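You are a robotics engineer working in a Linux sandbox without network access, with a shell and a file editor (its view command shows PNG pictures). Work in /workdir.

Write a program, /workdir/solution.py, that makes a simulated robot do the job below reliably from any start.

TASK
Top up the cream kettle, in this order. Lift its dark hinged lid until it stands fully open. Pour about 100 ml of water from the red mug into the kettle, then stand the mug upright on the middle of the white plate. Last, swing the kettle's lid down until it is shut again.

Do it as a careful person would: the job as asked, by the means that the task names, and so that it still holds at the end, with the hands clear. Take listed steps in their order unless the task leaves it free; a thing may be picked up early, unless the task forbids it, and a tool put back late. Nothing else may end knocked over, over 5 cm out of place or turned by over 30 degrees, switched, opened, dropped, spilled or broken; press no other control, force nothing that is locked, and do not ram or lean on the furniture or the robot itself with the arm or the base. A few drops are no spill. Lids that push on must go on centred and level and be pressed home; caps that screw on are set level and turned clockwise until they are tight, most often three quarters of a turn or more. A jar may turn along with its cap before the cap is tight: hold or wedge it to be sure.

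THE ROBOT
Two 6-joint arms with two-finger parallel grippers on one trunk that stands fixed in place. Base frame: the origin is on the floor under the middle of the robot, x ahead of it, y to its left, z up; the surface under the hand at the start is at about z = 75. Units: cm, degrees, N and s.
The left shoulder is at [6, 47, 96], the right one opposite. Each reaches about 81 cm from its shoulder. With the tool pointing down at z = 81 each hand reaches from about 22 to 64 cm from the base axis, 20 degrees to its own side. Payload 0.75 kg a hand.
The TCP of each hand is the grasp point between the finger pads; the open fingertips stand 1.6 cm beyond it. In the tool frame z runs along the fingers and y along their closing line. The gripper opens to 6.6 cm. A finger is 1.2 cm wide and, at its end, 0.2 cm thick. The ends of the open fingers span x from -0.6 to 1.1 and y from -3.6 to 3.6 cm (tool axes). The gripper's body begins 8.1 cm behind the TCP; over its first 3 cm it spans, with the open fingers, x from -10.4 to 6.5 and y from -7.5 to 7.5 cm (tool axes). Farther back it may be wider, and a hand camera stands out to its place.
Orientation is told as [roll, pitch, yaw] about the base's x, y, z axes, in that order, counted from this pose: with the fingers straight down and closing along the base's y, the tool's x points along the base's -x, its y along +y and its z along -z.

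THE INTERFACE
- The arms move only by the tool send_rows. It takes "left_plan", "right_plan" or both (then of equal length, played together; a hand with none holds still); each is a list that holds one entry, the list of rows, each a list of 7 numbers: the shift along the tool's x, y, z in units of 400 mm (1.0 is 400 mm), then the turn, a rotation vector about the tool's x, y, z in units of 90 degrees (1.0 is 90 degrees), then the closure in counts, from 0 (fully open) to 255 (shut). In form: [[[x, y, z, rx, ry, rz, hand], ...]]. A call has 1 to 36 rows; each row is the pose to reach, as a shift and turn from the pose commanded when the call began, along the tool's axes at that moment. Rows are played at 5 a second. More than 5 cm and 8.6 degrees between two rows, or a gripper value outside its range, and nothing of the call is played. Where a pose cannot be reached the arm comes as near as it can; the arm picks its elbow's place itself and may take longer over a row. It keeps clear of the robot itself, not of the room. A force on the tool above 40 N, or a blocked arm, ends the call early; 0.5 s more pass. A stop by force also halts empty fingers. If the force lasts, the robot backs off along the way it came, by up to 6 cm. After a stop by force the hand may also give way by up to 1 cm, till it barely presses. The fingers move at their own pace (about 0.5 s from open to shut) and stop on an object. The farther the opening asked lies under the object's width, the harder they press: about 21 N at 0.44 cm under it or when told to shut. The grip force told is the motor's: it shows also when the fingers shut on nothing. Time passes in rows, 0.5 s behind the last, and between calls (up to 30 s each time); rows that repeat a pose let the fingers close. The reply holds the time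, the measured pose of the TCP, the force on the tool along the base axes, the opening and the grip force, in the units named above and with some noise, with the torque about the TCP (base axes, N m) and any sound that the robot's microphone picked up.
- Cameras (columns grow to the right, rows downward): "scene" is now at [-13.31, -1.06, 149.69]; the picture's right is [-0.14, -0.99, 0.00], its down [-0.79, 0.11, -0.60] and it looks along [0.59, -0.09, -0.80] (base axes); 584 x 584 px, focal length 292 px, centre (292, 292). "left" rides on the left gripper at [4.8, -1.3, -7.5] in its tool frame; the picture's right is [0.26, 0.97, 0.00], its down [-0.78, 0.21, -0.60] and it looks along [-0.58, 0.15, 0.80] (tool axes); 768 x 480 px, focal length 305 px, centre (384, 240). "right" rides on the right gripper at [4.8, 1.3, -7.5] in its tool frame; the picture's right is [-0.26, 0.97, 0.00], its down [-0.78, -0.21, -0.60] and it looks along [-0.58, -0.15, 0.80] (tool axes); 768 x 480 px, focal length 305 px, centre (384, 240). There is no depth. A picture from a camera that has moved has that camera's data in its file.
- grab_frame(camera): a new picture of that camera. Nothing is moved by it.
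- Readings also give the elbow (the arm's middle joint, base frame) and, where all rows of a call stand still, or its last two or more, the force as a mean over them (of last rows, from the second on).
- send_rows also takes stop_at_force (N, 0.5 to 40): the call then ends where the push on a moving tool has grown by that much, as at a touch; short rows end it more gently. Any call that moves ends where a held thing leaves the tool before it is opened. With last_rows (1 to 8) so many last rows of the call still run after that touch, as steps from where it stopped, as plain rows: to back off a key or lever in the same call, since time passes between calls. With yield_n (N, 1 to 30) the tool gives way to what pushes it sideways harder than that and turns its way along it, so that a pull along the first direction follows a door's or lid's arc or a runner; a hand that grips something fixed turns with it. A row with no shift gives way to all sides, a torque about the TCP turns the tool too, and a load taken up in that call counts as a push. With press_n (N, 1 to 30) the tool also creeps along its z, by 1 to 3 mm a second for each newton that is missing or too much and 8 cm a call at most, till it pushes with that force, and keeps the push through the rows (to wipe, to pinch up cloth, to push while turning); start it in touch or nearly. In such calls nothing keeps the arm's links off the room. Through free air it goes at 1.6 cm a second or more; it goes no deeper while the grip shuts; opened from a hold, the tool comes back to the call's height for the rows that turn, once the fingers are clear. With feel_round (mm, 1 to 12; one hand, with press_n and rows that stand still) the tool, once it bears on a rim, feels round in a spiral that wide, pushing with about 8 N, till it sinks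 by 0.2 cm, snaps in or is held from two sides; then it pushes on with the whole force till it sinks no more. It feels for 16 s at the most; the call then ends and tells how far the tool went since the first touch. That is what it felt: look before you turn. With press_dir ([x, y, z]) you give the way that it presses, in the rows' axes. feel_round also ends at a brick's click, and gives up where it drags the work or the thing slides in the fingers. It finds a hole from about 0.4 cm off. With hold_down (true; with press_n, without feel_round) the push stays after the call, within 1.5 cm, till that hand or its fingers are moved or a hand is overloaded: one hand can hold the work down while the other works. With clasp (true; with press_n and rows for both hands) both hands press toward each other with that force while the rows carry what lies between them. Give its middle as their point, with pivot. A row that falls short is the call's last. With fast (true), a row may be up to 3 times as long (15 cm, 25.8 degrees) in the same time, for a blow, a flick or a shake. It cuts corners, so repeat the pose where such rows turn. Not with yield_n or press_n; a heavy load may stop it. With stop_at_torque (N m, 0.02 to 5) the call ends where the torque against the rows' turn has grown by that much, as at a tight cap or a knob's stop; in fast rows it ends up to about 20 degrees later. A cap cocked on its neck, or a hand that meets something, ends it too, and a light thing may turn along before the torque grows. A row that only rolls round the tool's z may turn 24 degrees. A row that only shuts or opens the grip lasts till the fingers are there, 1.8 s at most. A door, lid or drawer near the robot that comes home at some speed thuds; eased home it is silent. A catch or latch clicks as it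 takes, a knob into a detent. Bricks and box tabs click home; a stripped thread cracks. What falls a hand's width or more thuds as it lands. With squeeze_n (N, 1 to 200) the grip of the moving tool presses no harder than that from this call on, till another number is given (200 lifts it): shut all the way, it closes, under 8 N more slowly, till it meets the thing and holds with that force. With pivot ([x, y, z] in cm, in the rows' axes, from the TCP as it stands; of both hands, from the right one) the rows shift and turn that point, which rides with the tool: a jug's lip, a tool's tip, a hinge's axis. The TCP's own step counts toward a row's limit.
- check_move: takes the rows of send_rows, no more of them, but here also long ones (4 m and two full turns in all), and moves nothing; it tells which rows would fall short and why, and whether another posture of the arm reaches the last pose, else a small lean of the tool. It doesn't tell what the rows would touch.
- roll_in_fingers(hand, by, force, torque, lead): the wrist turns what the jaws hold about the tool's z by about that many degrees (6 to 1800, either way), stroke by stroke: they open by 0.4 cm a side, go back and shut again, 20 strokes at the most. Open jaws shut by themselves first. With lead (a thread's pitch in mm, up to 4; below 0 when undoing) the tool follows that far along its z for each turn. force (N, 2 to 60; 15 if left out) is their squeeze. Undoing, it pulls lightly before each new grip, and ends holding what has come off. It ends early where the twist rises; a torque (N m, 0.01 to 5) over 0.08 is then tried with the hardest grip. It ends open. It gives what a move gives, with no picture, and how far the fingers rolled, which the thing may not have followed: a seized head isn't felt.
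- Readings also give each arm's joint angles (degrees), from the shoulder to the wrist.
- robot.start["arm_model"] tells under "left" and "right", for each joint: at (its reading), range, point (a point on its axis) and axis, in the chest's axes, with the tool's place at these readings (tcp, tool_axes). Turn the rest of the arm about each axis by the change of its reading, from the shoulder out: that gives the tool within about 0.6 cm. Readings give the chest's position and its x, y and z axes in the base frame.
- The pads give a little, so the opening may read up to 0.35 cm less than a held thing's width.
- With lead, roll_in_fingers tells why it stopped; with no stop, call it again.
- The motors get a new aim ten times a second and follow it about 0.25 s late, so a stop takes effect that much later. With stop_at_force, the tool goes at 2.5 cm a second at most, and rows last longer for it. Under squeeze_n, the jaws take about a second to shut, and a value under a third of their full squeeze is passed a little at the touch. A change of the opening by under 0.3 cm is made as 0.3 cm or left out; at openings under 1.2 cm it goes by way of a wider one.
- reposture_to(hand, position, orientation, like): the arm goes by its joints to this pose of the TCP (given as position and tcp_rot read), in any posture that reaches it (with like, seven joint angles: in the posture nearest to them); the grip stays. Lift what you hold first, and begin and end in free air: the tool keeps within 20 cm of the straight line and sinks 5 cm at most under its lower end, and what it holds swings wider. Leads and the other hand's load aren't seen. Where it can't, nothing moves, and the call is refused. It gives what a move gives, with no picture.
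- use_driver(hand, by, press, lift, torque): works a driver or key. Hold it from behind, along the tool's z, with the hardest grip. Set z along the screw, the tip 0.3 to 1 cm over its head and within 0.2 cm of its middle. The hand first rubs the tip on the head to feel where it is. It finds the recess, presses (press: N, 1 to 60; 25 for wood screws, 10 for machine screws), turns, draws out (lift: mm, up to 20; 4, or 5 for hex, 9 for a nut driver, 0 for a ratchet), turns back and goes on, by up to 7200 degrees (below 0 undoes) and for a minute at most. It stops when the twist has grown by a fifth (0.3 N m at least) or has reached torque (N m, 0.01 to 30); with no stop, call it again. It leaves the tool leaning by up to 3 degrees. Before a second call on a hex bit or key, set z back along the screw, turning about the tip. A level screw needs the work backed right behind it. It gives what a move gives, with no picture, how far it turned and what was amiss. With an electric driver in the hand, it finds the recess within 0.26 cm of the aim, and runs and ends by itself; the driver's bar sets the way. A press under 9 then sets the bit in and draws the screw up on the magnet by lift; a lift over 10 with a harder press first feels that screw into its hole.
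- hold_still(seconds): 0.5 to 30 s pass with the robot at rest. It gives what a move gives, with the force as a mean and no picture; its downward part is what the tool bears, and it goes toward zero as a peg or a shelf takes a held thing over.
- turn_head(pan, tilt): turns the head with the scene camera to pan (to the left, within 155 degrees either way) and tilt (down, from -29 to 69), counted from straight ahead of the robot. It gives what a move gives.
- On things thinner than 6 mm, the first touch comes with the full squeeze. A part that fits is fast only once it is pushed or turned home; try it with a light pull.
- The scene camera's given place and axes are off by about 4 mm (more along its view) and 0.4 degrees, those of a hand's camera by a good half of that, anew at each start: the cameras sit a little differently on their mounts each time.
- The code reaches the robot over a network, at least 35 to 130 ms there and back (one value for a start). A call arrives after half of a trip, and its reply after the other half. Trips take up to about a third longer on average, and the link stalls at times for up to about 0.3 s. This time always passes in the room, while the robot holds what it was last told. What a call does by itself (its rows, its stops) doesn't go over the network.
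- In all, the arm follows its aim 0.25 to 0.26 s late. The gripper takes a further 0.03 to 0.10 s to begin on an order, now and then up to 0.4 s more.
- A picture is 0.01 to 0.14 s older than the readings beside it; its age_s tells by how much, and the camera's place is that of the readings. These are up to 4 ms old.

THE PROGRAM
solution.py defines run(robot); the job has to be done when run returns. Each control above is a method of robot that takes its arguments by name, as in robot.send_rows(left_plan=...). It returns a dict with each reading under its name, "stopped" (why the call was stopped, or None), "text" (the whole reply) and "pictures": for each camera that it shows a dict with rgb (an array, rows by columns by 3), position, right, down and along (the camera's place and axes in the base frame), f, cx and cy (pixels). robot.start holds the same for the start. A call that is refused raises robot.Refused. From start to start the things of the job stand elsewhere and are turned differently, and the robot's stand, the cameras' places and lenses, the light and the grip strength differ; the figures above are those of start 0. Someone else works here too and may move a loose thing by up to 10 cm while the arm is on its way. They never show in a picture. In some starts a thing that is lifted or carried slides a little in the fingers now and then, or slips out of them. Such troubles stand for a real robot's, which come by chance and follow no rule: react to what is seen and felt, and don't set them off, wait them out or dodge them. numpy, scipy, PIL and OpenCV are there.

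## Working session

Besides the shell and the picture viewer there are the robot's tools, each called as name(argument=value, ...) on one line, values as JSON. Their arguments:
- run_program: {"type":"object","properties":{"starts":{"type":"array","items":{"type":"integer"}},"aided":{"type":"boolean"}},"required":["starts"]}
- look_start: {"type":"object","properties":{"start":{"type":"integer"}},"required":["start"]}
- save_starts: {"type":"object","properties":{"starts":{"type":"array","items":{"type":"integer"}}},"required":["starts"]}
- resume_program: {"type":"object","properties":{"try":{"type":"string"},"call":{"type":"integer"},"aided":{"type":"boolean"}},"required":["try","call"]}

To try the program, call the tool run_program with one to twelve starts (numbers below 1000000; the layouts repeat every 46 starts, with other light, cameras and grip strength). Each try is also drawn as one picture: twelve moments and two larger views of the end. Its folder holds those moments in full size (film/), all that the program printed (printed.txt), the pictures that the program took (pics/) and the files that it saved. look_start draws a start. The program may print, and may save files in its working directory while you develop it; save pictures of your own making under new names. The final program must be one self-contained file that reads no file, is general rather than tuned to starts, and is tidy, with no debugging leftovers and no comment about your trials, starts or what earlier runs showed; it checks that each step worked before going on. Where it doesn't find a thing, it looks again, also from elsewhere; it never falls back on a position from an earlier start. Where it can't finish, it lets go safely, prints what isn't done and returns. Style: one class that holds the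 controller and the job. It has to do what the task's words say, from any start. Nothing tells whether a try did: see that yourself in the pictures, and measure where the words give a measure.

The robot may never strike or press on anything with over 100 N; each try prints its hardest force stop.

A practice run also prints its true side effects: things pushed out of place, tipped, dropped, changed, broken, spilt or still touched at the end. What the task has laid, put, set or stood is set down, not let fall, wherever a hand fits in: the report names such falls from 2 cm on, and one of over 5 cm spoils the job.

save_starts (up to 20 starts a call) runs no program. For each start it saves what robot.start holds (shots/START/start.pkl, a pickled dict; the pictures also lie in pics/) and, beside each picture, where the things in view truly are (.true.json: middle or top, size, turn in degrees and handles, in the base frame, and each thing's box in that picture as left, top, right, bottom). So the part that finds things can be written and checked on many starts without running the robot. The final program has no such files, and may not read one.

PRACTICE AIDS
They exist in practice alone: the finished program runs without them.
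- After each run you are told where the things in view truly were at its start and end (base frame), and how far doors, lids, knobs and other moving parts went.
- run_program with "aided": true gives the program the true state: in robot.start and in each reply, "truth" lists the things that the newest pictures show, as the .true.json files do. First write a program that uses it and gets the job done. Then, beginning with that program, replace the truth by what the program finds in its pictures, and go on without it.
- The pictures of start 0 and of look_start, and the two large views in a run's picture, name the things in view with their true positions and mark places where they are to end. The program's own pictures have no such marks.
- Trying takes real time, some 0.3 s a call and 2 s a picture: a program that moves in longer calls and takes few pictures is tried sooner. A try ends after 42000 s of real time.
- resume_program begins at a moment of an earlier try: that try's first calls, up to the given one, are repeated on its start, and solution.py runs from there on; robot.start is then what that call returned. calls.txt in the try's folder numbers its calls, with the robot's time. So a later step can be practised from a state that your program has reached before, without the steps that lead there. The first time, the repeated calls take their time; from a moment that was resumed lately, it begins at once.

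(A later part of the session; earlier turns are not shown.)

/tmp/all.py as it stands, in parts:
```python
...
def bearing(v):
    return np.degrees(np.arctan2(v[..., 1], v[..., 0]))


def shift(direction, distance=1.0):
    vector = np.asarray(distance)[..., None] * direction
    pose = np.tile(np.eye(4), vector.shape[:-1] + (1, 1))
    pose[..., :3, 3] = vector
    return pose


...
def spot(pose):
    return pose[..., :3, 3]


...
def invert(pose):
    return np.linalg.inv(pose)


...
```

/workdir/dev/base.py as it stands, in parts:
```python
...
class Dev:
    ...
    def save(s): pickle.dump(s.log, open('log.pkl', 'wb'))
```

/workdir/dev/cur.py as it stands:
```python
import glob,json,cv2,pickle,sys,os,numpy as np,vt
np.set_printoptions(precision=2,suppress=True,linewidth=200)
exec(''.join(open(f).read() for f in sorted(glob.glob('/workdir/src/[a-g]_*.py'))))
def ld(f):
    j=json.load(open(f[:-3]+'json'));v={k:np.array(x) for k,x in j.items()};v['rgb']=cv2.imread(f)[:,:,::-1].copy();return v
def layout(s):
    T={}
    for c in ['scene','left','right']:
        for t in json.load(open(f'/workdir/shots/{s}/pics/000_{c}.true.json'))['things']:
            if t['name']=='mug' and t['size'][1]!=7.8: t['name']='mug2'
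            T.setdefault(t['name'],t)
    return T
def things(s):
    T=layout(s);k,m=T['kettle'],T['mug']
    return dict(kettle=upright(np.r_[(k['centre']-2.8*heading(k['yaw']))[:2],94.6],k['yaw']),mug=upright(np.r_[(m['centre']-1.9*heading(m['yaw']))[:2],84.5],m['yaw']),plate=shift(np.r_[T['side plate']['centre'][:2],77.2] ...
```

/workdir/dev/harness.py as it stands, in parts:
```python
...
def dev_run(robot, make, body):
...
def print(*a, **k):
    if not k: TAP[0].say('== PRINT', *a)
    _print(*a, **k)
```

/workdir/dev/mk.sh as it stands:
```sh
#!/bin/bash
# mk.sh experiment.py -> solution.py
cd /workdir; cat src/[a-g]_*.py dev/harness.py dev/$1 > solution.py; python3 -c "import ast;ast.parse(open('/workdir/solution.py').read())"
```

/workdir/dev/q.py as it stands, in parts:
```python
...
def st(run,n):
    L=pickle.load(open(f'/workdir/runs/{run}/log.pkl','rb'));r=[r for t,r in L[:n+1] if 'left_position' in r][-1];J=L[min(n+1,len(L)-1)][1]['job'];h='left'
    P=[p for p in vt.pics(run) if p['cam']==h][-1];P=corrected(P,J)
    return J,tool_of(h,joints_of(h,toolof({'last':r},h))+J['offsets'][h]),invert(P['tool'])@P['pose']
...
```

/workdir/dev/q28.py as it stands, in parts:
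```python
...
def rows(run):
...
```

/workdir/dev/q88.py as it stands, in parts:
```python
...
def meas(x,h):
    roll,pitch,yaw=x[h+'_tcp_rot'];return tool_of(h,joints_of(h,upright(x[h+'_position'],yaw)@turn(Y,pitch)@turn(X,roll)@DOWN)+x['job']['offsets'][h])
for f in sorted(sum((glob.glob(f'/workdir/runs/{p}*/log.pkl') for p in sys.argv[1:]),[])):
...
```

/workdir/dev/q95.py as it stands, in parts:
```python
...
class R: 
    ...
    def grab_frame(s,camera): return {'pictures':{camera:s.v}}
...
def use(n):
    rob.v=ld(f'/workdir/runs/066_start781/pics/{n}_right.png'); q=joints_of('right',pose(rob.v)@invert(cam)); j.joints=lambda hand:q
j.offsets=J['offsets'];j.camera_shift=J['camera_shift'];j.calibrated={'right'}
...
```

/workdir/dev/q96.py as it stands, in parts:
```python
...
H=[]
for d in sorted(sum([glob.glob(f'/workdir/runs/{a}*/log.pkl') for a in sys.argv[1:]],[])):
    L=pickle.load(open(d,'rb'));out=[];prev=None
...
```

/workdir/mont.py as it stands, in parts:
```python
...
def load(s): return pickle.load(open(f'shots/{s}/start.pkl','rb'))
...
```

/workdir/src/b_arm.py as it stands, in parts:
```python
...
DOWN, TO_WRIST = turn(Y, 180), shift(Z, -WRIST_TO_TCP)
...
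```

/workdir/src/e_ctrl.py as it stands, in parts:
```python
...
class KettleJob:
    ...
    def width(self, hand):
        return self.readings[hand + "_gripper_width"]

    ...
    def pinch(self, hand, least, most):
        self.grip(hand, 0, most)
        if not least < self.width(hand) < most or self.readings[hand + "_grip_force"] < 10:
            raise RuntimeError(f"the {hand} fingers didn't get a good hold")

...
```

```bash
cd /workdir; grep -H "trouble" runs/0[2-7]*/printed.txt | sed 's/runs\///;s/\/printed.txt//;s/stopped in row [0-9]*//;s/; the commanded.*//;s/(the readings.*//' | awk -F: '{k=$3 $4 $5; a[k]=a[k]" "$1} END{for(k in a) print k": "a[k]}' | sed 's/_start/:/g' | cut -c1-330
```

```text
 the left arm was stopped  (left hand) the force on the tool passed its limit at 40 N :  037:58 037:58 037:58 037:58 037:58 037:58 038:58 038:58 038:58 038:58 038:58 038:58 041:65 041:65 054:41 054:41 066:746 070:757 070:757
 the right arm was stopped  (right hand) the held thing left the tool:  041:61 066:781
 the right arm was stopped out of reach:  031:48
 the left arm was stopped  (left hand) the force on the tool passed its limit at 46 N :  054:41 054:41
 no arm reaches well enough to pour:  031:56 066:746 066:746 066:746
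 the left fingers didn't get a good hold:  027:49
 the left arm was stopped  (left hand) the held thing left the tool:  022:21 022:31 027:10 031:25 031:25 031:56 031:56 031:56 031:80 031:80 043:102 043:102 050:95 051:36 051:36 051:36 051:45 066:773
 the left arm was stopped  (left hand) the force on the tool passed its limit at 42 N :  027:34
 can't see the mug:  066:781 066:781 066:781 066:781
 the mug has slid to the fingertips:  041:61
 the plate isn't as it should be:  022:7 022:7
 no arm reaches well enough to free the lid:  022:10 022:10 022:10 022:10 022:10 022:10
 the left arm was stopped  (left hand) the force on the tool passed its limit at 43 N :  054:41
 the left arm was stopped  (left hand) the force on the tool passed its limit at 48 N :  054:41
 the mug doesn't sit well in the fingers:  027:34 027:67 027:67 027:67 027:67 027:67 027:67 037:68 066:781
 the left arm was stopped  (left hand) the force on the tool passed its limit at 51 N :  054:41
 the kettle isn't as it should be:  022:2 022:2 022:31 022:31 022:31 022:31 022:31 022:34 022:34 022:34 022:34 022:34 022:34
 the left arm was stopped  (left hand) the force on the tool passed its limit at 56 N :  054:41
 the kettle isn't where it was:  051:41 051:41 051:41 051:41 051:41 051:41
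 the right arm was stopped  (right hand) the force on the tool passed its limit at 40 N :  027:67 031:48 040:58 040:58 040:58 040:58 040:58 040:58
 the lid didn't follow the hand:  027:10 027:10 027:48
 the left arm has no clear way:  022:2 022:2 022:2 022:2 022:2 022:2 022:2 022:2 022:2 022:2 022:2 022:2 022:21 022:21 022:21 022:21 022:21 022:21 022:21 022:21 022:21 022:21 022:21 022:21 022:3 022:3 022:3 022:3 022:3 022:3 022:3 022:3 022:3 022:3 022:3 022:3 031:80 051:37 051:37 051:37 051:37 051:37 051:37 051:37 051:37 051:37
 the lid didn't click home:  058:102 058:102 058:102 058:102 058:102 058:102
```

```bash
cd /workdir/dev; cat > q100.py <<'E'
import glob,pickle,numpy as np
n=0
for d in sorted(glob.glob('/workdir/runs/*/log.pkl')):
    try: L=pickle.load(open(d,'rb'))
    except Exception: continue
    if not any('survey' in t for t,_ in L): continue
    n+=1;T={};held=False
    for i,(t,r) in enumerate(L):
        J=r.get('job') or {}
        held|=J.get('mug_in_tool') is not None
        for x in r.get('truth') or []:
            if x['name'] not in('mug','kettle','side plate') or (x['name']=='mug' and x['size'][1]!=7.8): continue
            p=T.get(x['name'])
            if p is not None and np.linalg.norm(np.subtract(p,x['centre'])[:2])>2.5 and not (held and x['name']=='mug'): print(d.split('/')[-2],i,t,x['name'],p,x['centre'],x['tilt'])
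            T[x['name']]=x['centre']
            if x['name']=='mug' and J.get('mug_in_tool') is None: held=False
print(n)
E
python q100.py | tail -30
```

```text
015_start4 32 body>swing_by_knob>move kettle [60.3, 25.8, 85.4] [61.8, 29.0, 85.9] 8
027_start34 245 visit>travel>move kettle [51.3, 23.5, 84.8] [48.0, 23.1, 84.8] 0
049_start74 108 set_down>let_go>move mug [36.8, -0.6, 80.1] [34.3, 0.1, 79.6] 42
049_start74 109 park>travel>move mug [34.3, 0.1, 79.6] [33.2, 2.5, 78.1] 89
060_start36 38 body>turn_k>move kettle [50.5, 21.0, 84.8] [51.0, 17.1, 84.8] 0
060_start36 54 body>turn_k>move kettle [51.2, 16.4, 84.8] [47.2, 20.0, 84.8] 0
060_start45 42 body>turn_k>move kettle [50.3, 19.6, 84.8] [50.4, 15.9, 84.8] 0
060_start45 63 body>turn_k>move kettle [50.6, 15.2, 84.8] [47.6, 19.5, 84.8] 0
120
```

```bash
cd /workdir; grep -E "^(23[89]|24[0-9]) " runs/027_start34/dev.txt | cut -c1-190
```

```text
238 park>travel>move r t 736.5 [ 34.4 -56.1 114.6] e [-0.2  0.2 -0.4] F [-11   3 -12] w 3.23 | lid 81.9 K [51.3,23.5,84.8] 178.0 0 M [30.1,-33.4,80.2] -105.0 0 
239 stand_mug_on_plate>survey>survey PIC 64 scene
240 swing_lid>inspect>visit PIC 65 left
241 visit>travel>move l t 744.9 [ 49.   43.3 108.3] e [-7.3 13.9  5.7] F [-15   0  -7] w 6.6 | lid 81.9 K [51.3,23.5,84.8] 178.0 0 M [30.1,-33.4,80.2] -105.0 0 
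242 visit>travel>move l t 750.2 [ 56.3  28.6 102.2] e [-0.  -0.8 -0.4] F [-23   5  -9] w 6.6 | lid 81.9 K [51.3,23.5,84.8] 178.0 0 M [30.1,-33.4,80.2] -105.0 0 
243 swing_lid>inspect>locate PIC 66 left
244 shut_lid>inspect>visit PIC 67 left
245 visit>travel>move l t 757.3 [ 50.6  27.3 102.2] e [ 0.2  0.4 -0.1] F [20 -4  6] w 6.55 | lid 82.0 K [48.0,23.1,84.8] -150.0 0 M [30.1,-33.4,80.2] -105.0 0 
246 shut_lid>inspect>locate PIC 68 left
247 reach>travel>move l t 760.2 [ 50.7  29.1 109.6] e [-0.1 -0.5 -0.1] F [-1 -2 -9] w 0.0 | lid 82.0 K [48.0,23.1,84.8] -150.0 0 M [30.1,-33.4,80.2] -105.0 0 
248 reach>travel>move l t 761.9 [ 53.6  26.9 101.7] e [ 0.  -0.2  0. ] F [1 1 6] w 0.0 | lid 82.0 K [48.0,23.1,84.8] -150.0 0 M [30.1,-33.4,80.2] -105.0 0 
249 shut_lid>reach>locate PIC 69 left
```

```bash
cd /workdir; cat src/[a-g]_*.py > solution.py; cp solution.py old/solution_071.py; python - <<'E'
import ast,re
s=open('solution.py').read();t=ast.parse(s)
names=set()
for n in ast.walk(t):
    if isinstance(n,(ast.FunctionDef,ast.ClassDef)): names.add(n.name)
    if isinstance(n,ast.Name) and isinstance(n.ctx,ast.Store): names.add(n.id)
    if isinstance(n,ast.Attribute) and isinstance(n.ctx,ast.Store): names.add(n.attr)
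print([n for n in names if len(re.findall(r'\b'+n+r'\b',s))<2]); print(max(map(len,s.splitlines())),len(s.splitlines()))
print(re.findall(r'.*(?:open\(|truth|pickle|start \d|trial).*',s))
E
```

```text
['__init__']
136 1465
['def mouth_is_open(view, kettle):', '            lid_angle = LID_OPEN if mouth_is_open(view, best_fit(fits.values())[0]) else lowered']
```

run_program(starts=[920,922,923,925,926,927,928,929,931,932,933,935])

```text
start 920: the program ran to its end; ended at 673 s after 210 calls; force stops 0; side effects: none; picture: runs/071_start920/film.png
truly, at the start (base frame, cm): kettle lid middle [41.9, 14.1, 94.9], turned to -0.0 degrees (shut 0.0, open 82.0); mug middle [26.6, -8.6, 79.7], turned -177.0 degrees; kettle middle [43.5, 16.4, 84.8], turned 57.0 degrees; side plate middle [30.5, -35.9, 76.1], turned 103.0 degrees
truly, at the end (base frame, cm): kettle lid middle [41.8, 14.4, 94.9], turned to -0.0 degrees (shut 0.0, open 82.0); mug middle [28.8, -36.1, 80.2], turned -168.0 degrees; kettle middle [43.2, 16.8, 84.8], turned 61.0 degrees; side plate middle [30.5, -35.9, 76.1], turned 103.0 degrees; lid middle [52.0, 37.0, 85.3], turned -80.0 degrees; teaspoon middle [30.0, 65.0, 75.7], turned -90.0 degrees; dial middle [50.0, 74.5, 79.8], turned to 0.0 degrees (shut 0.0, open 355.0); choc spread jar middle [52.0, 37.0, 80.5], turned -80.0 degrees
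truly, parts that move: kettle lid turns from 0 (shut) to 82 (open) degrees: -0 at the start, -0 to 82 on the way, -0 at the end; dial turns from 0 (shut) to 355 (open) degrees: 0 at the start, 0 to 0 on the way, 0 at the end; kettle switch turns from 0 (shut) to 14 (open) degrees: -0 at the start, -0 to -0 on the way, 0 at the end; kitchen scale tare button slides from 0 (shut) to 2 (open) mm: -0 at the start, -0 to -0 on the way, -0 at the end
poured about 101 ml
done

start 922: the program ran to its end; ended at 673 s after 224 calls; force stops 0; side effects: none; picture: runs/071_start922/film.png
truly, at the start (base frame, cm): kettle lid middle [52.6, 13.5, 94.9], turned to -0.0 degrees (shut 0.0, open 82.0); mug middle [34.5, -7.0, 79.7], turned -60.0 degrees; kettle middle [51.6, 16.1, 84.8], turned 112.0 degrees; side plate middle [31.0, -32.1, 76.1], turned -162.0 degrees; teaspoon middle [35.0, 65.0, 75.7], turned -90.0 degrees
truly, at the end (base frame, cm): kettle lid middle [52.9, 13.4, 94.9], turned to -0.0 degrees (shut 0.0, open 82.0); mug middle [29.0, -33.3, 80.2], turned -134.0 degrees; kettle middle [51.8, 15.9, 84.8], turned 115.0 degrees; side plate middle [31.0, -32.1, 76.1], turned -162.0 degrees; teaspoon middle [35.0, 65.0, 75.7], turned -90.0 degrees; lid middle [57.0, 37.0, 85.3], turned -80.0 degrees; dial middle [55.0, 74.5, 79.8], turned to 0.0 degrees (shut 0.0, open 355.0)
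truly, parts that move: kettle lid turns from 0 (shut) to 82 (open) degrees: -0 at the start, -0 to 82 on the way, -0 at the end; dial turns from 0 (shut) to 355 (open) degrees: 0 at the start, 0 to 0 on the way, 0 at the end; kettle switch turns from 0 (shut) to 14 (open) degrees: 0 at the start, 0 to 0 on the way, 0 at the end; kitchen scale tare button slides from 0 (shut) to 2 (open) mm: -0 at the start, -0 to -0 on the way, -0 at the end
poured about 101 ml
done

start 923: the program ran to its end; ended at 871 s after 274 calls; force stops 0; side effects: none; picture: runs/071_start923/film.png
truly, at the start (base frame, cm): kettle lid middle [52.4, 11.2, 94.9], turned to -0.0 degrees (shut 0.0, open 82.0); mug middle [32.0, -16.0, 79.7], turned 93.0 degrees; kettle middle [50.1, 12.8, 84.8], turned 146.0 degrees; side plate middle [30.0, -34.0, 76.1], turned 94.0 degrees; teaspoon middle [35.0, 60.0, 75.7], turned -90.0 degrees
truly, at the end (base frame, cm): kettle lid middle [52.6, 11.4, 94.9], turned to -0.0 degrees (shut 0.0, open 82.0); mug middle [28.7, -32.8, 80.2], turned 133.0 degrees; kettle middle [50.2, 12.9, 84.8], turned 149.0 degrees; side plate middle [30.0, -34.0, 76.1], turned 94.0 degrees; teaspoon middle [35.0, 60.0, 75.7], turned -90.0 degrees; dial middle [55.0, 69.5, 79.8], turned to 0.0 degrees (shut 0.0, open 355.0); lid middle [57.0, 32.0, 85.3], turned -80.0 degrees
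truly, parts that move: kettle lid turns from 0 (shut) to 82 (open) degrees: -0 at the start, -0 to 82 on the way, -0 at the end; dial turns from 0 (shut) to 355 (open) degrees: 0 at the start, 0 to 0 on the way, 0 at the end; kettle switch turns from 0 (shut) to 14 (open) degrees: -0 at the start, -0 to -0 on the way, 0 at the end; kitchen scale tare button slides from 0 (shut) to 2 (open) mm: -0 at the start, -0 to -0 on the way, -0 at the end
poured about 99 ml
done

start 925: the program ran to its end; ended at 694 s after 216 calls; force stops 0; side effects: none; picture: runs/071_start925/film.png
truly, at the start (base frame, cm): kettle lid middle [47.2, 3.9, 94.9], turned to -0.0 degrees (shut 0.0, open 82.0); mug middle [24.9, -14.6, 79.7], turned -59.0 degrees; kettle middle [46.8, 6.7, 84.8], turned 99.0 degrees; side plate middle [30.8, -48.8, 76.1], turned -98.0 degrees; lid middle [52.0, 32.0, 85.3], turned -80.0 degrees; teaspoon middle [30.0, 60.0, 75.7], turned -90.0 degrees; choc spread jar middle [52.0, 32.0, 80.5], turned -80.0 degrees
truly, at the end (base frame, cm): kettle lid middle [47.2, 4.1, 94.9], turned to -0.0 degrees (shut 0.0, open 82.0); mug middle [31.2, -50.1, 80.2], turned -83.0 degrees; kettle middle [46.7, 6.8, 84.8], turned 101.0 degrees; side plate middle [30.8, -48.8, 76.1], turned -98.0 degrees; teaspoon middle [30.0, 60.0, 75.7], turned -90.0 degrees; lid middle [52.0, 32.0, 85.3], turned -80.0 degrees; kitchen timer middle [50.0, 69.5, 76.7], turned -75.0 degrees
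truly, parts that move: kettle lid turns from 0 (shut) to 82 (open) degrees: -0 at the start, -0 to 82 on the way, -0 at the end; kitchen scale tare button slides from 0 (shut) to 2 (open) mm: -0 at the start, -0 to -0 on the way, -0 at the end; dial turns from 0 (shut) to 355 (open) degrees: 0 at the start, 0 to 0 on the way, 0 at the end; kettle switch turns from 0 (shut) to 14 (open) degrees: 0 at the start, 0 to 0 on the way, 0 at the end
poured about 99 ml
done

start 926: the program ran to its end; ended at 897 s after 223 calls; force stops 0; side effects: mug tipped; spilled 109 ml or g; mug was dropped, not set down; something was spilt; picture: runs/071_start926/film.png
truly, at the start (base frame, cm): kettle lid middle [54.1, 28.7, 94.9], turned to -0.0 degrees (shut 0.0, open 82.0); mug middle [31.4, 3.4, 79.7], turned -165.0 degrees; kettle middle [53.7, 31.5, 84.8], turned 99.0 degrees; side plate middle [32.7, -21.6, 76.1], turned -138.0 degrees; lid middle [57.0, 52.0, 85.3], turned -80.0 degrees
truly, at the end (base frame, cm): kettle lid middle [53.2, 33.5, 100.6], turned to 81.7 degrees (shut 0.0, open 82.0); mug middle [39.3, -2.5, 78.1], turned -153.0 degrees; kettle middle [53.6, 31.4, 84.8], turned 99.0 degrees; side plate middle [32.7, -21.6, 76.1], turned -138.0 degrees; lid middle [57.0, 52.0, 85.3], turned -80.0 degrees; choc spread jar middle [57.0, 52.0, 80.5], turned -80.0 degrees; teaspoon middle [35.0, 80.0, 75.7], turned -90.0 degrees
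truly, parts that move: kettle lid turns from 0 (shut) to 82 (open) degrees: -0 at the start, -0 to 82 on the way, 81.7 at the end; kettle switch turns from 0 (shut) to 14 (open) degrees: -0 at the start, -0 to -0 on the way, 0 at the end; kitchen scale tare button slides from 0 (shut) to 2 (open) mm: -0 at the start, -0 to -0 on the way, -0 at the end
trouble: the mug doesn't sit well in the fingers
trouble: the left arm was stopped: stopped in row 7 (left hand): the held thing left the tool; the commanded pose is now the measured one
trouble: the left arm was stopped: stopped in row 21 (left hand): the held thing left the tool; the commanded pose is now the measured one
trouble: can't see the mug
trouble: can't see the mug
trouble: the mug isn't where it was
not done: pour the water, stand the mug on the plate, shut the lid

start 927: the program ran to its end; ended at 663 s after 209 calls; force stops 0; side effects: none; picture: runs/071_start927/film.png
truly, at the start (base frame, cm): kettle lid middle [53.2, 18.7, 94.9], turned to -0.0 degrees (shut 0.0, open 82.0); mug middle [29.6, 3.1, 79.7], turned 143.0 degrees; kettle middle [52.4, 21.4, 84.8], turned 109.0 degrees; side plate middle [30.2, -28.1, 76.1], turned 83.0 degrees
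truly, at the end (base frame, cm): kettle lid middle [53.0, 18.0, 94.9], turned to -0.0 degrees (shut 0.0, open 82.0); mug middle [30.8, -26.3, 80.2], turned 75.0 degrees; kettle middle [52.0, 20.6, 84.8], turned 114.0 degrees; side plate middle [30.2, -28.1, 76.1], turned 83.0 degrees; lid middle [57.0, 42.0, 85.3], turned -80.0 degrees; teaspoon middle [35.0, 70.0, 75.7], turned -90.0 degrees; choc spread jar middle [57.0, 42.0, 80.5], turned -80.0 degrees
truly, parts that move: kettle lid turns from 0 (shut) to 82 (open) degrees: -0 at the start, -0 to 82 on the way, -0 at the end; kettle switch turns from 0 (shut) to 14 (open) degrees: -0 at the start, -0 to -0 on the way, 0 at the end; kitchen scale tare button slides from 0 (shut) to 2 (open) mm: -0 at the start, -0 to -0 on the way, -0 at the end; dial turns from 0 (shut) to 355 (open) degrees: 0 at the start, 0 to 0 on the way, 0 at the end
poured about 100 ml
done

start 928: the program ran to its end; ended at 791 s after 238 calls; force stops 0; side effects: none; picture: runs/071_start928/film.png
truly, at the start (base frame, cm): kettle lid middle [45.8, 8.2, 94.9], turned to -0.0 degrees (shut 0.0, open 82.0); mug middle [25.5, -16.6, 79.7], turned -172.0 degrees; kettle middle [43.4, 6.8, 84.8], turned -150.0 degrees; side plate middle [29.1, -36.7, 76.1], turned 146.0 degrees; kettle switch middle [36.5, 14.0, 77.2], turned to -0.0 degrees (shut 0.0, open 14.0); lid middle [52.0, 32.0, 85.3], turned -80.0 degrees
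truly, at the end (base frame, cm): kettle lid middle [45.7, 8.1, 94.9], turned to -0.0 degrees (shut 0.0, open 82.0); mug middle [29.6, -34.7, 80.2], turned 79.0 degrees; kettle middle [43.2, 6.8, 84.8], turned -151.0 degrees; side plate middle [29.1, -36.7, 76.1], turned 146.0 degrees; teaspoon middle [30.0, 60.0, 75.7], turned -90.0 degrees; lid middle [52.0, 32.0, 85.3], turned -80.0 degrees
truly, parts that move: kettle lid turns from 0 (shut) to 82 (open) degrees: -0 at the start, -0 to 82 on the way, -0 at the end; kettle switch turns from 0 (shut) to 14 (open) degrees: -0 at the start, -0 to -0 on the way, 0 at the end; dial turns from 0 (shut) to 355 (open) degrees: 0 at the start, 0 to 0 on the way, 0 at the end; kitchen scale tare button slides from 0 (shut) to 2 (open) mm: -0 at the start, -0 to -0 on the way, -0 at the end
poured about 102 ml
done

start 929: the program ran to its end; ended at 633 s after 209 calls; force stops 0; side effects: none; picture: runs/071_start929/film.png
truly, at the start (base frame, cm): kettle lid middle [49.9, 18.4, 94.9], turned to -0.0 degrees (shut 0.0, open 82.0); mug middle [31.5, -6.4, 79.7], turned 94.0 degrees; kettle middle [49.1, 21.1, 84.8], turned 108.0 degrees; side plate middle [30.2, -26.6, 76.1], turned -92.0 degrees; lid middle [52.0, 42.0, 85.3], turned -80.0 degrees
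truly, at the end (base frame, cm): kettle lid middle [49.8, 18.1, 94.9], turned to -0.0 degrees (shut 0.0, open 82.0); mug middle [31.6, -26.1, 80.2], turned 19.0 degrees; kettle middle [48.9, 20.8, 84.8], turned 111.0 degrees; side plate middle [30.2, -26.6, 76.1], turned -92.0 degrees; lid middle [52.0, 42.0, 85.3], turned -80.0 degrees; teaspoon middle [30.0, 70.0, 75.7], turned -90.0 degrees; choc spread jar middle [52.0, 42.0, 80.5], turned -80.0 degrees; dial middle [50.0, 79.5, 79.8], turned to 0.0 degrees (shut 0.0, open 355.0)
truly, parts that move: kettle lid turns from 0 (shut) to 82 (open) degrees: -0 at the start, -0 to 82 on the way, -0 at the end; kitchen scale tare button slides from 0 (shut) to 2 (open) mm: -0 at the start, -0 to -0 on the way, -0 at the end; kettle switch turns from 0 (shut) to 14 (open) degrees: -0 at the start, -0 to -0 on the way, 0 at the end; dial turns from 0 (shut) to 355 (open) degrees: 0 at the start, 0 to 0 on the way, 0 at the end
poured about 100 ml
done

start 931: the program ran to its end; ended at 630 s after 201 calls; force stops 0; side effects: none; picture: runs/071_start931/film.png
truly, at the start (base frame, cm): kettle lid middle [50.4, 23.8, 94.9], turned to -0.0 degrees (shut 0.0, open 82.0); mug middle [32.3, 9.6, 79.7], turned 9.0 degrees; kettle middle [53.2, 23.5, 84.8], turned -6.0 degrees; side plate middle [33.5, -13.8, 76.1], turned 24.0 degrees
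truly, at the end (base frame, cm): kettle lid middle [50.4, 23.8, 94.9], turned to -0.0 degrees (shut 0.0, open 82.0); mug middle [35.4, -13.9, 80.2], turned 6.0 degrees; kettle middle [53.2, 23.5, 84.8], turned -6.0 degrees; side plate middle [33.5, -13.8, 76.1], turned 24.0 degrees; lid middle [57.0, 52.0, 85.3], turned -80.0 degrees; choc spread jar middle [57.0, 52.0, 80.5], turned -80.0 degrees; teaspoon middle [35.0, 80.0, 75.7], turned -90.0 degrees
truly, parts that move: kettle lid turns from 0 (shut) to 82 (open) degrees: -0 at the start, -0 to 82 on the way, -0 at the end; kettle switch turns from 0 (shut) to 14 (open) degrees: -0 at the start, -0 to -0 on the way, 0 at the end
poured about 94 ml
done

start 932: the program ran to its end; ended at 841 s after 243 calls; force stops 0; side effects: none; picture: runs/071_start932/film.png
truly, at the start (base frame, cm): kettle lid middle [39.2, 13.7, 94.9], turned to -0.0 degrees (shut 0.0, open 82.0); mug middle [27.4, -14.4, 79.7], turned -121.0 degrees; kettle middle [38.9, 16.5, 84.8], turned 97.0 degrees; side plate middle [31.2, -34.2, 76.1], turned 93.0 degrees
truly, at the end (base frame, cm): kettle lid middle [39.3, 13.8, 94.9], turned to -0.0 degrees (shut 0.0, open 82.0); mug middle [29.1, -34.5, 80.2], turned -170.0 degrees; kettle middle [38.9, 16.6, 84.8], turned 100.0 degrees; side plate middle [31.2, -34.2, 76.1], turned 93.0 degrees; lid middle [52.0, 37.0, 85.3], turned -80.0 degrees; teaspoon middle [30.0, 65.0, 75.7], turned -90.0 degrees; dial middle [50.0, 74.5, 79.8], turned to 0.0 degrees (shut 0.0, open 355.0); choc spread jar middle [52.0, 37.0, 80.5], turned -80.0 degrees; kitchen timer middle [50.0, 74.5, 76.7], turned -75.0 degrees
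truly, parts that move: kettle lid turns from 0 (shut) to 82 (open) degrees: -0 at the start, -0 to 82 on the way, -0 at the end; dial turns from 0 (shut) to 355 (open) degrees: 0 at the start, 0 to 0 on the way, 0 at the end; kitchen scale tare button slides from 0 (shut) to 2 (open) mm: -0 at the start, -0 to -0 on the way, -0 at the end; kettle switch turns from 0 (shut) to 14 (open) degrees: -0 at the start, -0 to -0 on the way, 0 at the end
poured about 98 ml
done

start 933: the program ran to its end; ended at 712 s after 223 calls; force stops 0; side effects: none; picture: runs/071_start933/film.png
truly, at the start (base frame, cm): kettle lid middle [45.2, 12.6, 94.9], turned to -0.0 degrees (shut 0.0, open 82.0); mug middle [28.9, -8.2, 79.7], turned -72.0 degrees; kettle middle [45.0, 15.4, 84.8], turned 96.0 degrees; side plate middle [29.6, -42.8, 76.1], turned -160.0 degrees
truly, at the end (base frame, cm): kettle lid middle [44.7, 12.8, 94.9], turned to -0.0 degrees (shut 0.0, open 82.0); mug middle [30.1, -45.1, 80.2], turned -74.0 degrees; kettle middle [43.8, 15.4, 84.8], turned 110.0 degrees; side plate middle [29.6, -42.8, 76.1], turned -160.0 degrees; lid middle [52.0, 37.0, 85.3], turned -80.0 degrees; teaspoon middle [30.0, 65.0, 75.7], turned -90.0 degrees; dial middle [50.0, 74.5, 79.8], turned to 0.0 degrees (shut 0.0, open 355.0); choc spread jar middle [52.0, 37.0, 80.5], turned -80.0 degrees; kitchen timer middle [50.0, 74.5, 76.7], turned -75.0 degrees
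truly, parts that move: kettle lid turns from 0 (shut) to 82 (open) degrees: -0 at the start, -0 to 82 on the way, -0 at the end; dial turns from 0 (shut) to 355 (open) degrees: 0 at the start, 0 to 0 on the way, 0 at the end; kettle switch turns from 0 (shut) to 14 (open) degrees: -0 at the start, -0 to -0 on the way, 0 at the end; kitchen scale tare button slides from 0 (shut) to 2 (open) mm: -0 at the start, -0 to -0 on the way, -0 at the end
poured about 109 ml
done

start 935: the program ran to its end; ended at 693 s after 216 calls; force stops 0; side effects: none; picture: runs/071_start935/film.png
truly, at the start (base frame, cm): kettle lid middle [38.2, 10.4, 94.9], turned to -0.0 degrees (shut 0.0, open 82.0); mug middle [31.1, -25.4, 79.7], turned 171.0 degrees; kettle middle [38.7, 13.2, 84.8], turned 82.0 degrees; side plate middle [30.6, -43.8, 76.1], turned 169.0 degrees
truly, at the end (base frame, cm): kettle lid middle [38.3, 10.5, 94.9], turned to -0.0 degrees (shut 0.0, open 82.0); mug middle [28.6, -43.2, 80.2], turned 165.0 degrees; kettle middle [38.7, 13.3, 84.8], turned 83.0 degrees; side plate middle [30.6, -43.8, 76.1], turned 169.0 degrees; lid middle [52.0, 37.0, 85.3], turned -80.0 degrees; teaspoon middle [30.0, 65.0, 75.7], turned -90.0 degrees; dial middle [50.0, 74.5, 79.8], turned to 0.0 degrees (shut 0.0, open 355.0); choc spread jar middle [52.0, 37.0, 80.5], turned -80.0 degrees; kitchen timer middle [50.0, 74.5, 76.7], turned -75.0 degrees
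truly, parts that move: kettle lid turns from 0 (shut) to 82 (open) degrees: -0 at the start, -0 to 82 on the way, -0 at the end; dial turns from 0 (shut) to 355 (open) degrees: 0 at the start, 0 to 0 on the way, 0 at the end; kitchen scale tare button slides from 0 (shut) to 2 (open) mm: -0 at the start, -0 to -0 on the way, -0 at the end; kettle switch turns from 0 (shut) to 14 (open) degrees: 0 at the start, 0 to 0 on the way, 0 at the end
poured about 102 ml
done
```

```bash
cd /workdir; ls runs/071_start926/pics/*.png | sed 's/.*\///;s/_left.png/l/;s/_right.png/r/;s/_scene.png/S/' | tr '\n' ' '; echo; awk '$1>=70 && $1<=175{printf "%s:%s%s ", $1,$2,substr($4,1,1)}' runs/071_start926/calls.txt
```

```text
000l 000r 000S 006S 007l 011l 015l 019l 023l 027l 030l 031l 034l 039l 051l 056l 062l 074l 082l 083l 086l 087l 092l 097l 101l 108l 112l 120l 125l 131l 141S 142l 147l 148l 153l 155l 158l 163l 167l 175l 182S 183l 187l 188l 191l 196l 199l 206l 210l 217l 225S 227S 229S 231S 232S 234S 236S 238S 239S 241S 242r 247r 249r 255r 258r 261r 263r 
70:223.2g 71:228.0s 72:232.4s 73:236.0s 74:236.1g 75:241.5s 76:246.5s 77:246.6g 78:253.0s 79:257.6s 80:263.0s 81:268.4s 82:272.2s 83:272.2g 84:309.0s 85:311.3s 86:311.4g 87:314.3s 88:316.0s 89:317.0s 90:319.0s 91:320.0s 92:322.1s 93:324.1s 94:324.2g 95:335.5s 96:339.7s 97:342.1s 98:342.2g 99:353.3s 100:357.2s 101:361.0s 102:363.8s 103:363.9g 104:365.5s 105:371.1s 106:376.6s 107:379.4s 108:381.8s 109:386.8s 110:391.8s 111:395.6s 112:395.7g 113:425.8g 114:432.7s 115:434.5s 116:435.5s 117:435.5g 118:436.6g 119:442.3s 120:447.1s 121:451.9s 122:451.9g 123:457.0s 124:457.1g 125:462.0s 126:466.6s 127:466.6g 128:469.2s 129:474.3s 130:479.5s 131:479.6g 132:512.1s 133:516.2s 134:516.2g 135:519.2s 136:521.0s 137:523.2s 138:524.2s 139:525.2s 140:527.4s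 141:529.4s 142:529.4g 143:537.5s 144:540.5s 145:542.9s 146:548.5s 147:555.6s 148:555.7g 149:585.8g 150:592.1s 151:594.4s 152:594.5g 153:595.5g 154:601.1s 155:608.8s 156:608.9g 157:614.5s 158:619.6s 159:621.6s 160:621.7g 161:627.0s 162:631.9s 163:632.0g 164:638.1s 165:642.7s 166:647.9s 167:653.1s 168:655.5s 169:655.5g 170:688.9s 171:690.2s 172:690.3g 173:693.5s 174:695.1s 175:696.1s 
```

```bash
cd /workdir; awk '$1>=175 && $1<=190{printf "%s:%s%s ", $1,$2,substr($4,1,1)}' runs/071_start926/calls.txt; python - <<'E'
from PIL import Image,ImageDraw
n=['112','120','125','131','142','147','167','175','183','187','210','217']
im=Image.new('RGB',(1536,720))
for i,k in enumerate(n):
    a=Image.open(f'runs/071_start926/pics/{k}_left.png').resize((384,240));ImageDraw.Draw(a).text((4,4),k,fill='yellow');im.paste(a,((i%4)*384,(i//4)*240))
im.save('/tmp/a.png')
E
```

```text
175:696.1s 176:698.1s 177:700.5s 178:702.4s 179:702.5g 180:712.0s 181:714.9s 182:717.3s 183:722.3s 184:727.3s 185:729.1s 186:729.1g 187:736.5t 188:736.6g 189:744.1t 190:744.2g 
```

View /tmp/a.png

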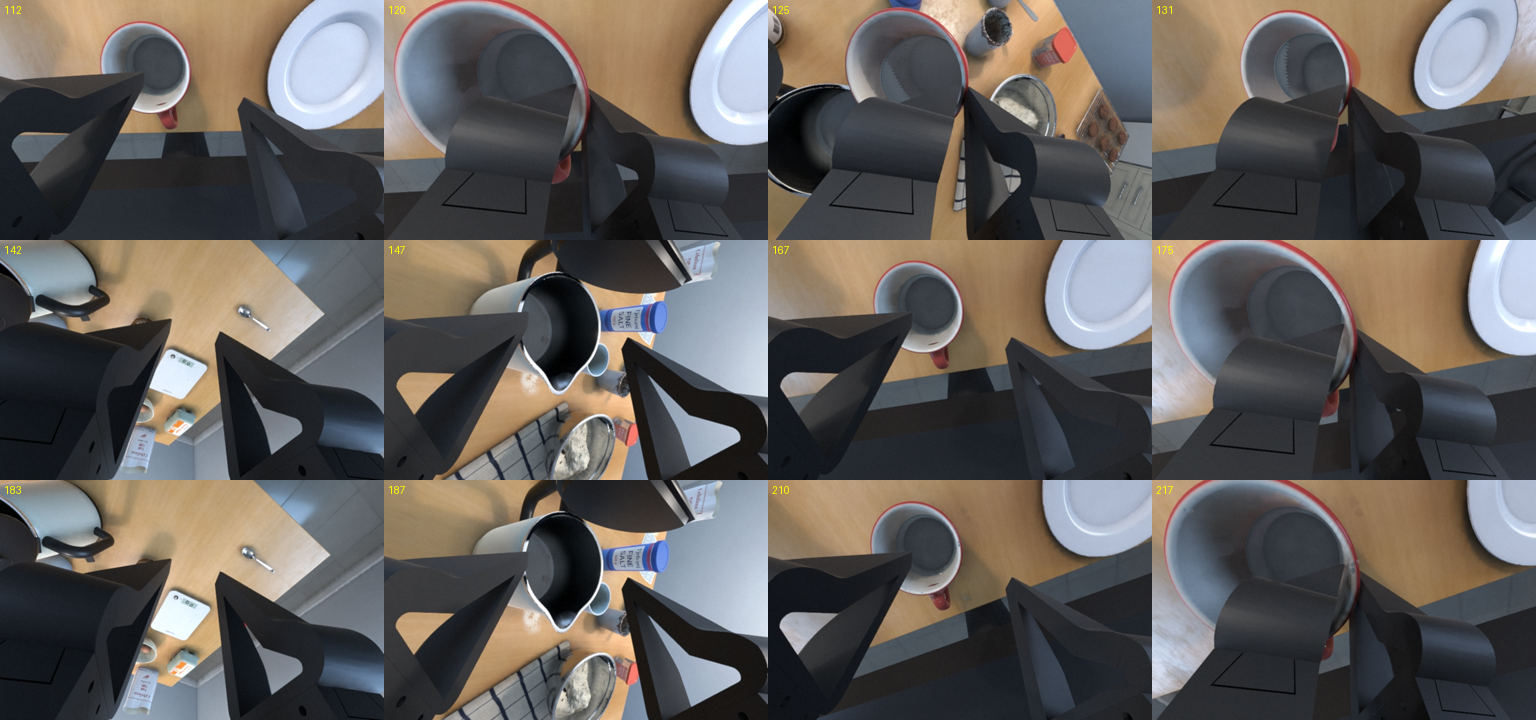

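```bash
cd /workdir/dev; cat > q101.py <<'E'
# per lift: true slide along the tool
from cur import *
n=0;rows=[]
for d in sorted(sum([glob.glob(f'/workdir/runs/{a}*/log.pkl') for a in sys.argv[1:]],[])):
    try: L=pickle.load(open(d,'rb'))
    except Exception: continue
    cur=None;last=L[0][1]
    for i,(t,r) in enumerate(L+[('end',{})]):
        J=r.get('job') or {}
        if 'left_position' in r: prev,last=last,r
        h=J.get('holder')
        if h and J.get('mug_in_tool') is not None:
            if cur is None:
                g=invert(J['mug_in_tool'])
                cur=dict(run=d.split('/')[-2].replace('_start',':'),i=i,h=h[0],az=bearing(spot(g)),y=J['mug_in_tool'][1,3],lean=np.degrees(np.arcsin(J['mug_in_tool'][0,2])),F=prev[h+'_grip_force'],w=prev[h+'_gripper_width'],z=[spot(g)[2]],out=None)
            z=spot(invert(J['mug_in_tool']))[2]
            if z!=cur['z'][-1]: cur['z'].append(z)
            if cur['out'] is None and ('left the tool' in str(r.get('stopped')) or last[h+'_gripper_width']<.15): cur['out']=(t,str(r.get('stopped'))[8:17],round(last[h+'_position'][2]-82.4,1))
        elif cur: rows.append(cur);cur=None
print(len(rows),'lifts; F pct',np.percentile([c['F'] for c in rows],[0,10,50,90]))
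for c in rows:
    if c['out'] or (len(c['z'])>1 and max(c['z'])-c['z'][0]>.9) or len(rows)<20: print(c['run'],c['i'],c['h'],'az%.0f y%.0f lean%.0f F%.0f w%.2f'%(c['az'],c['y'],c['lean'],c['F'],c['w']),np.round(c['z'],1),c['out'] or '')
E
python q101.py 019 02 03 04 05 06 07
```

```text
191 lifts; F pct [ 3.4 21.3 31.9 33.1]
027:77 180 l az93 y4 lean0 F26 w0.37 [-1.7 -1.4 -1.5 -1.5 -1.5 -0.8] 
031:25 173 l az-123 y-4 lean-28 F34 w0.53 [-1.8 -1.6] ('tip>travel>move', 'in row 10', 11.9)
031:25 210 l az-100 y-3 lean-15 F33 w0.48 [-1.  -1.1] ('tip>travel>move', 'in row 10', 12.0)
031:80 159 l az117 y-4 lean-14 F31 w0.52 [-1.8 -1.6 -1.2 -1.4 -0.9  0.2] 
037:47 75 l az58 y-4 lean-28 F21 w0.65 [-1.6 -1.5 -1.2 -0.6 -0.6 -0.6] 
037:54 177 r az93 y4 lean-0 F30 w0.35 [-1.8 -1.7 -0.8] 
037:70 89 l az-88 y4 lean12 F21 w0.53 [-1.5 -1.3 -1.3 -1.3 -1.3  0. ] 
039:58 8 l az-88 y4 lean-28 F32 w0.69 [-1.7 -1.6] ('tip>travel>move', 'in row 24', 5.7)
041:61 110 r az61 y4 lean-28 F21 w0.55 [-1.3 -0.9  1.4  1.4  1.4  1.5] ('set_down>settle>move', 'in row 14', 6.7)
050:95 135 l az-92 y-4 lean-28 F33 w0.61 [-2.3 -2.3] ('tip>travel>move', 'in row 9 ', 9.1)
054:41 192 r az-85 y4 lean12 F28 w0.45 [-2.2 -0.4 -0.2] 
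055:41 81 l az-126 y-3 lean-0 F28 w0.40 [-2.3 -2.2 -1.6 -1.6 -1.6 -1.6 -1.3] 
065:53 163 r az87 y-3 lean-0 F33 w0.35 [-2.1 -1.8 -0.4] 
068:746 91 l az-96 y-4 lean-28 F32 w0.63 [-1.9 -0.3 -0.4 -0.4 -0.4 -0.2] 
068:781 139 l az-58 y4 lean-14 F22 w0.48 [-2.1 -2.  -1.4 -1.4 -1.4 -1. ] 
068:781 192 r az93 y4 lean0 F22 w0.36 [-2.5 -2.1 -1. ] 
070:757 177 r az151 y4 lean-0 F26 w0.38 [-2.1 -0.5  0.1] 
```

```bash
cd /workdir; cat runs/071_start926/pics/217_left.json; echo; cat > solution.py <<'E'
def run(robot):
    s=robot.start
    print({k:v for k,v in s.items() if k.startswith('left') or k in('heard','stopped','time_s')})
    r=robot.grab_frame(camera='left')
    print([t for t in r.get('truth') if t['name']=='mug'][:1])
E
cd dev; python - <<'E'
from cur import *
def pose(v): return np.vstack([np.column_stack([v[k] for k in("right","down","along","position")]),[0,0,0,1]])
cam=np.array([[.26,-.78,-.58,4.8],[.97,.21,.15,-1.3],[0,-.6,.8,-7.5],[0,0,0,1]])
for n in (120,175,217):
    t=pose(ld(f'/workdir/runs/071_start926/pics/{n}_left.png'))@invert(cam);print(spot(t),Rotation.from_matrix((t@DOWN)[:3,:3]).as_euler('xyz',degrees=True))
E
```

```text
{"position": [34.43, -0.82, 92.84], "right": [-0.4142, -0.9093, 0.0403], "down": [-0.8193, 0.3917, 0.4187], "along": [-0.3965, 0.1404, -0.9072], "f": 304.7, "cx": 384.0, "cy": 240.0, "age_s": 0.052}
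[31.62  0.12 84.59] [ -0.23  12.28 160.73]
[31.27  0.45 84.66] [ -0.38  11.76 151.03]
[31.26  0.19 84.47] [ -0.71  12.17 140.73]
```

resume_program(try="071_start926", call=180, aided=true)

```text
start 926: the program ran to its end; ended at 712 s after 1 calls; force stops 0; side effects: mug tipped; spilled 128 ml or g; mug was dropped, not set down; something was spilt; picture: runs/072_start926/film.png
truly, at the start (base frame, cm): kettle lid middle [54.1, 28.7, 94.9], turned to -0.0 degrees (shut 0.0, open 82.0); mug middle [31.4, 3.4, 79.7], turned -165.0 degrees; kettle middle [53.7, 31.5, 84.8], turned 99.0 degrees; side plate middle [32.7, -21.6, 76.1], turned -138.0 degrees; lid middle [57.0, 52.0, 85.3], turned -80.0 degrees
truly, at the end (base frame, cm): kettle lid middle [53.2, 33.5, 100.6], turned to 81.7 degrees (shut 0.0, open 82.0); mug middle [39.3, -2.5, 78.1], turned -153.0 degrees; kettle middle [53.6, 31.4, 84.8], turned 99.0 degrees; side plate middle [32.7, -21.6, 76.1], turned -138.0 degrees; checked tea towel middle [67.9, -5.7, 75.2], its own corners [[62.0, -24.5, 75.1], [61.9, -24.4, 75.3], [87.4, -8.5, 75.3], [87.5, -8.6, 75.1]], 51% lying open
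truly, parts that move: kettle lid turns from 0 (shut) to 82 (open) degrees: -0 at the start, -0 to 82 on the way, 81.7 at the end
{'stopped': 'stopped in row 21 (left hand): the held thing left the tool; the commanded pose is now the measured one', 'time_s': 712.0, 'left_position': [37.04, 9.14, 100.22], 'left_tcp_rot': [0.5, 12.3, -170.0], 'left_force': [-8.0, 11.9, -6.4], 'left_moment': [-0.24, -0.26, -0.06], 'left_gripper_width': 0.0, 'left_grip_force': 17.3, 'left_joint angles': [55.1, 22.3, 0.0, 71.0, -11.1, 81.1, -113.8], 'left_elbow': [15.7, 33.12, 121.51], "left joints allow a turn about the tool's z of": [60.0, -280.0], 'heard': 'thud'}
[{'name': 'mug', 'centre': [39.3, -2.5, 78.1], 'size': [11.6, 7.8, 9.5], 'yaw': -153.0, 'tilt': 89, 'foot_top_z': [71.9, 84.2], 'handles': [[35.4, -5.4, 75.7]]}]
```

```bash
cd /workdir; cat src/[a-g]_*.py | diff - old/solution_071.py && echo same; cd dev; cat > deep.py <<'E'
RIM_DEPTH = 3.1
OVER_RIM = shift(Z, 8.5)
def run(robot): dev_run(robot, Dev, lambda j, tap: j.run())
E
./mk.sh deep.py; tail -4 ../solution.py
```

```text
same
    _print(*a, **k)
RIM_DEPTH = 3.1
OVER_RIM = shift(Z, 8.5)
def run(robot): dev_run(robot, Dev, lambda j, tap: j.run())
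```

run_program(starts=[926,25,95,28], aided=true)

```text
start 926: the program ran to its end; ended at 707 s after 222 calls; force stops 0; side effects: none; picture: runs/073_start926/film.png
truly, at the start (base frame, cm): kettle lid middle [54.1, 28.7, 94.9], turned to -0.0 degrees (shut 0.0, open 82.0); mug middle [31.4, 3.4, 79.7], turned -165.0 degrees; kettle middle [53.7, 31.5, 84.8], turned 99.0 degrees; side plate middle [32.7, -21.6, 76.1], turned -138.0 degrees; lid middle [57.0, 52.0, 85.3], turned -80.0 degrees
truly, at the end (base frame, cm): kettle lid middle [54.0, 28.6, 94.9], turned to -0.0 degrees (shut 0.0, open 82.0); mug middle [31.9, -20.3, 80.2], turned 120.0 degrees; kettle middle [53.6, 31.3, 84.8], turned 98.0 degrees; side plate middle [32.7, -21.6, 76.1], turned -138.0 degrees; lid middle [57.0, 52.0, 85.3], turned -80.0 degrees; choc spread jar middle [57.0, 52.0, 80.5], turned -80.0 degrees; teaspoon middle [35.0, 80.0, 75.7], turned -90.0 degrees
truly, parts that move: kettle lid turns from 0 (shut) to 82 (open) degrees: -0 at the start, -0 to 82 on the way, -0 at the end; kettle switch turns from 0 (shut) to 14 (open) degrees: -0 at the start, -0 to -0 on the way, 0 at the end; kitchen scale tare button slides from 0 (shut) to 2 (open) mm: -0 at the start, -0 to -0 on the way, -0 at the end
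poured about 101 ml
done

start 25: the program ran to its end; ended at 593 s after 211 calls; force stops 0; side effects: none; picture: runs/073_start25/film.png
truly, at the start (base frame, cm): kettle lid middle [54.5, 29.0, 94.9], turned to -0.0 degrees (shut 0.0, open 82.0); mug middle [48.4, -1.3, 79.7], turned -165.0 degrees; kettle middle [56.0, 26.7, 84.8], turned -57.0 degrees; side plate middle [42.8, -27.9, 76.1], turned 53.0 degrees
truly, at the end (base frame, cm): kettle lid middle [54.7, 29.2, 94.9], turned to -0.0 degrees (shut 0.0, open 82.0); mug middle [40.3, -28.7, 80.2], turned -175.0 degrees; kettle middle [56.1, 26.8, 84.8], turned -59.0 degrees; side plate middle [42.8, -27.9, 76.1], turned 53.0 degrees; lid middle [67.0, 52.0, 85.3], turned -80.0 degrees
truly, parts that move: kettle lid turns from 0 (shut) to 82 (open) degrees: -0 at the start, -0 to 82 on the way, -0 at the end; kettle switch turns from 0 (shut) to 14 (open) degrees: -0 at the start, -0 to -0 on the way, 0 at the end; kitchen scale tare button slides from 0 (shut) to 2 (open) mm: -0 at the start, -0 to -0 on the way, -0 at the end
poured about 97 ml
done

start 95: the program ran to its end; ended at 1356 s after 382 calls; force stops 0; side effects: none; picture: runs/073_start95/film.png
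truly, at the start (base frame, cm): kettle lid middle [52.4, 11.2, 94.9], turned to -0.0 degrees (shut 0.0, open 82.0); mug middle [32.0, -16.0, 79.7], turned 93.0 degrees; kettle middle [50.1, 12.8, 84.8], turned 146.0 degrees; side plate middle [30.0, -34.0, 76.1], turned 94.0 degrees; teaspoon middle [35.0, 60.0, 75.7], turned -90.0 degrees
truly, at the end (base frame, cm): kettle lid middle [51.8, 11.2, 94.9], turned to -0.0 degrees (shut 0.0, open 82.0); mug middle [28.2, -33.3, 80.2], turned 149.0 degrees; kettle middle [49.9, 13.3, 84.8], turned 134.0 degrees; side plate middle [30.0, -34.0, 76.1], turned 94.0 degrees; teaspoon middle [35.0, 60.0, 75.7], turned -90.0 degrees; dial middle [55.0, 69.5, 79.8], turned to 0.0 degrees (shut 0.0, open 355.0); lid middle [57.0, 32.0, 85.3], turned -80.0 degrees
truly, parts that move: kettle lid turns from 0 (shut) to 82 (open) degrees: -0 at the start, -0 to 82 on the way, -0 at the end; dial turns from 0 (shut) to 355 (open) degrees: 0 at the start, 0 to 0 on the way, 0 at the end; kettle switch turns from 0 (shut) to 14 (open) degrees: 0 at the start, 0 to 0 on the way, 0 at the end
trouble: the left arm has no clear way
trouble: the left arm has no clear way
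trouble: the left arm has no clear way
trouble: the lid has fallen shut
trouble: the mug doesn't sit well in the fingers
poured about 89 ml
done

start 28: the program ran to its end; ended at 647 s after 226 calls; force stops 0; side effects: none; picture: runs/073_start28/film.png
truly, at the start (base frame, cm): kettle lid middle [54.5, 34.9, 94.9], turned to -0.0 degrees (shut 0.0, open 82.0); mug middle [41.8, 7.1, 79.7], turned 80.0 degrees; kettle middle [57.3, 34.2, 84.8], turned -13.0 degrees; side plate middle [37.6, -13.9, 76.1], turned 159.0 degrees
truly, at the end (base frame, cm): kettle lid middle [54.5, 34.9, 94.9], turned to -0.0 degrees (shut 0.0, open 82.0); mug middle [38.5, -12.2, 80.2], turned 63.0 degrees; kettle middle [57.3, 34.2, 84.8], turned -13.0 degrees; side plate middle [37.6, -13.9, 76.1], turned 159.0 degrees; lid middle [62.0, 57.0, 85.3], turned -80.0 degrees
truly, parts that move: kettle lid turns from 0 (shut) to 82 (open) degrees: -0 at the start, -0 to 82 on the way, -0 at the end; kettle switch turns from 0 (shut) to 14 (open) degrees: -0 at the start, -0 to -0 on the way, 0 at the end; kitchen scale tare button slides from 0 (shut) to 2 (open) mm: -0 at the start, -0 to -0 on the way, -0 at the end; dial turns from 0 (shut) to 355 (open) degrees: 0 at the start, 0 to 0 on the way, 0 at the end
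poured about 100 ml
done
```

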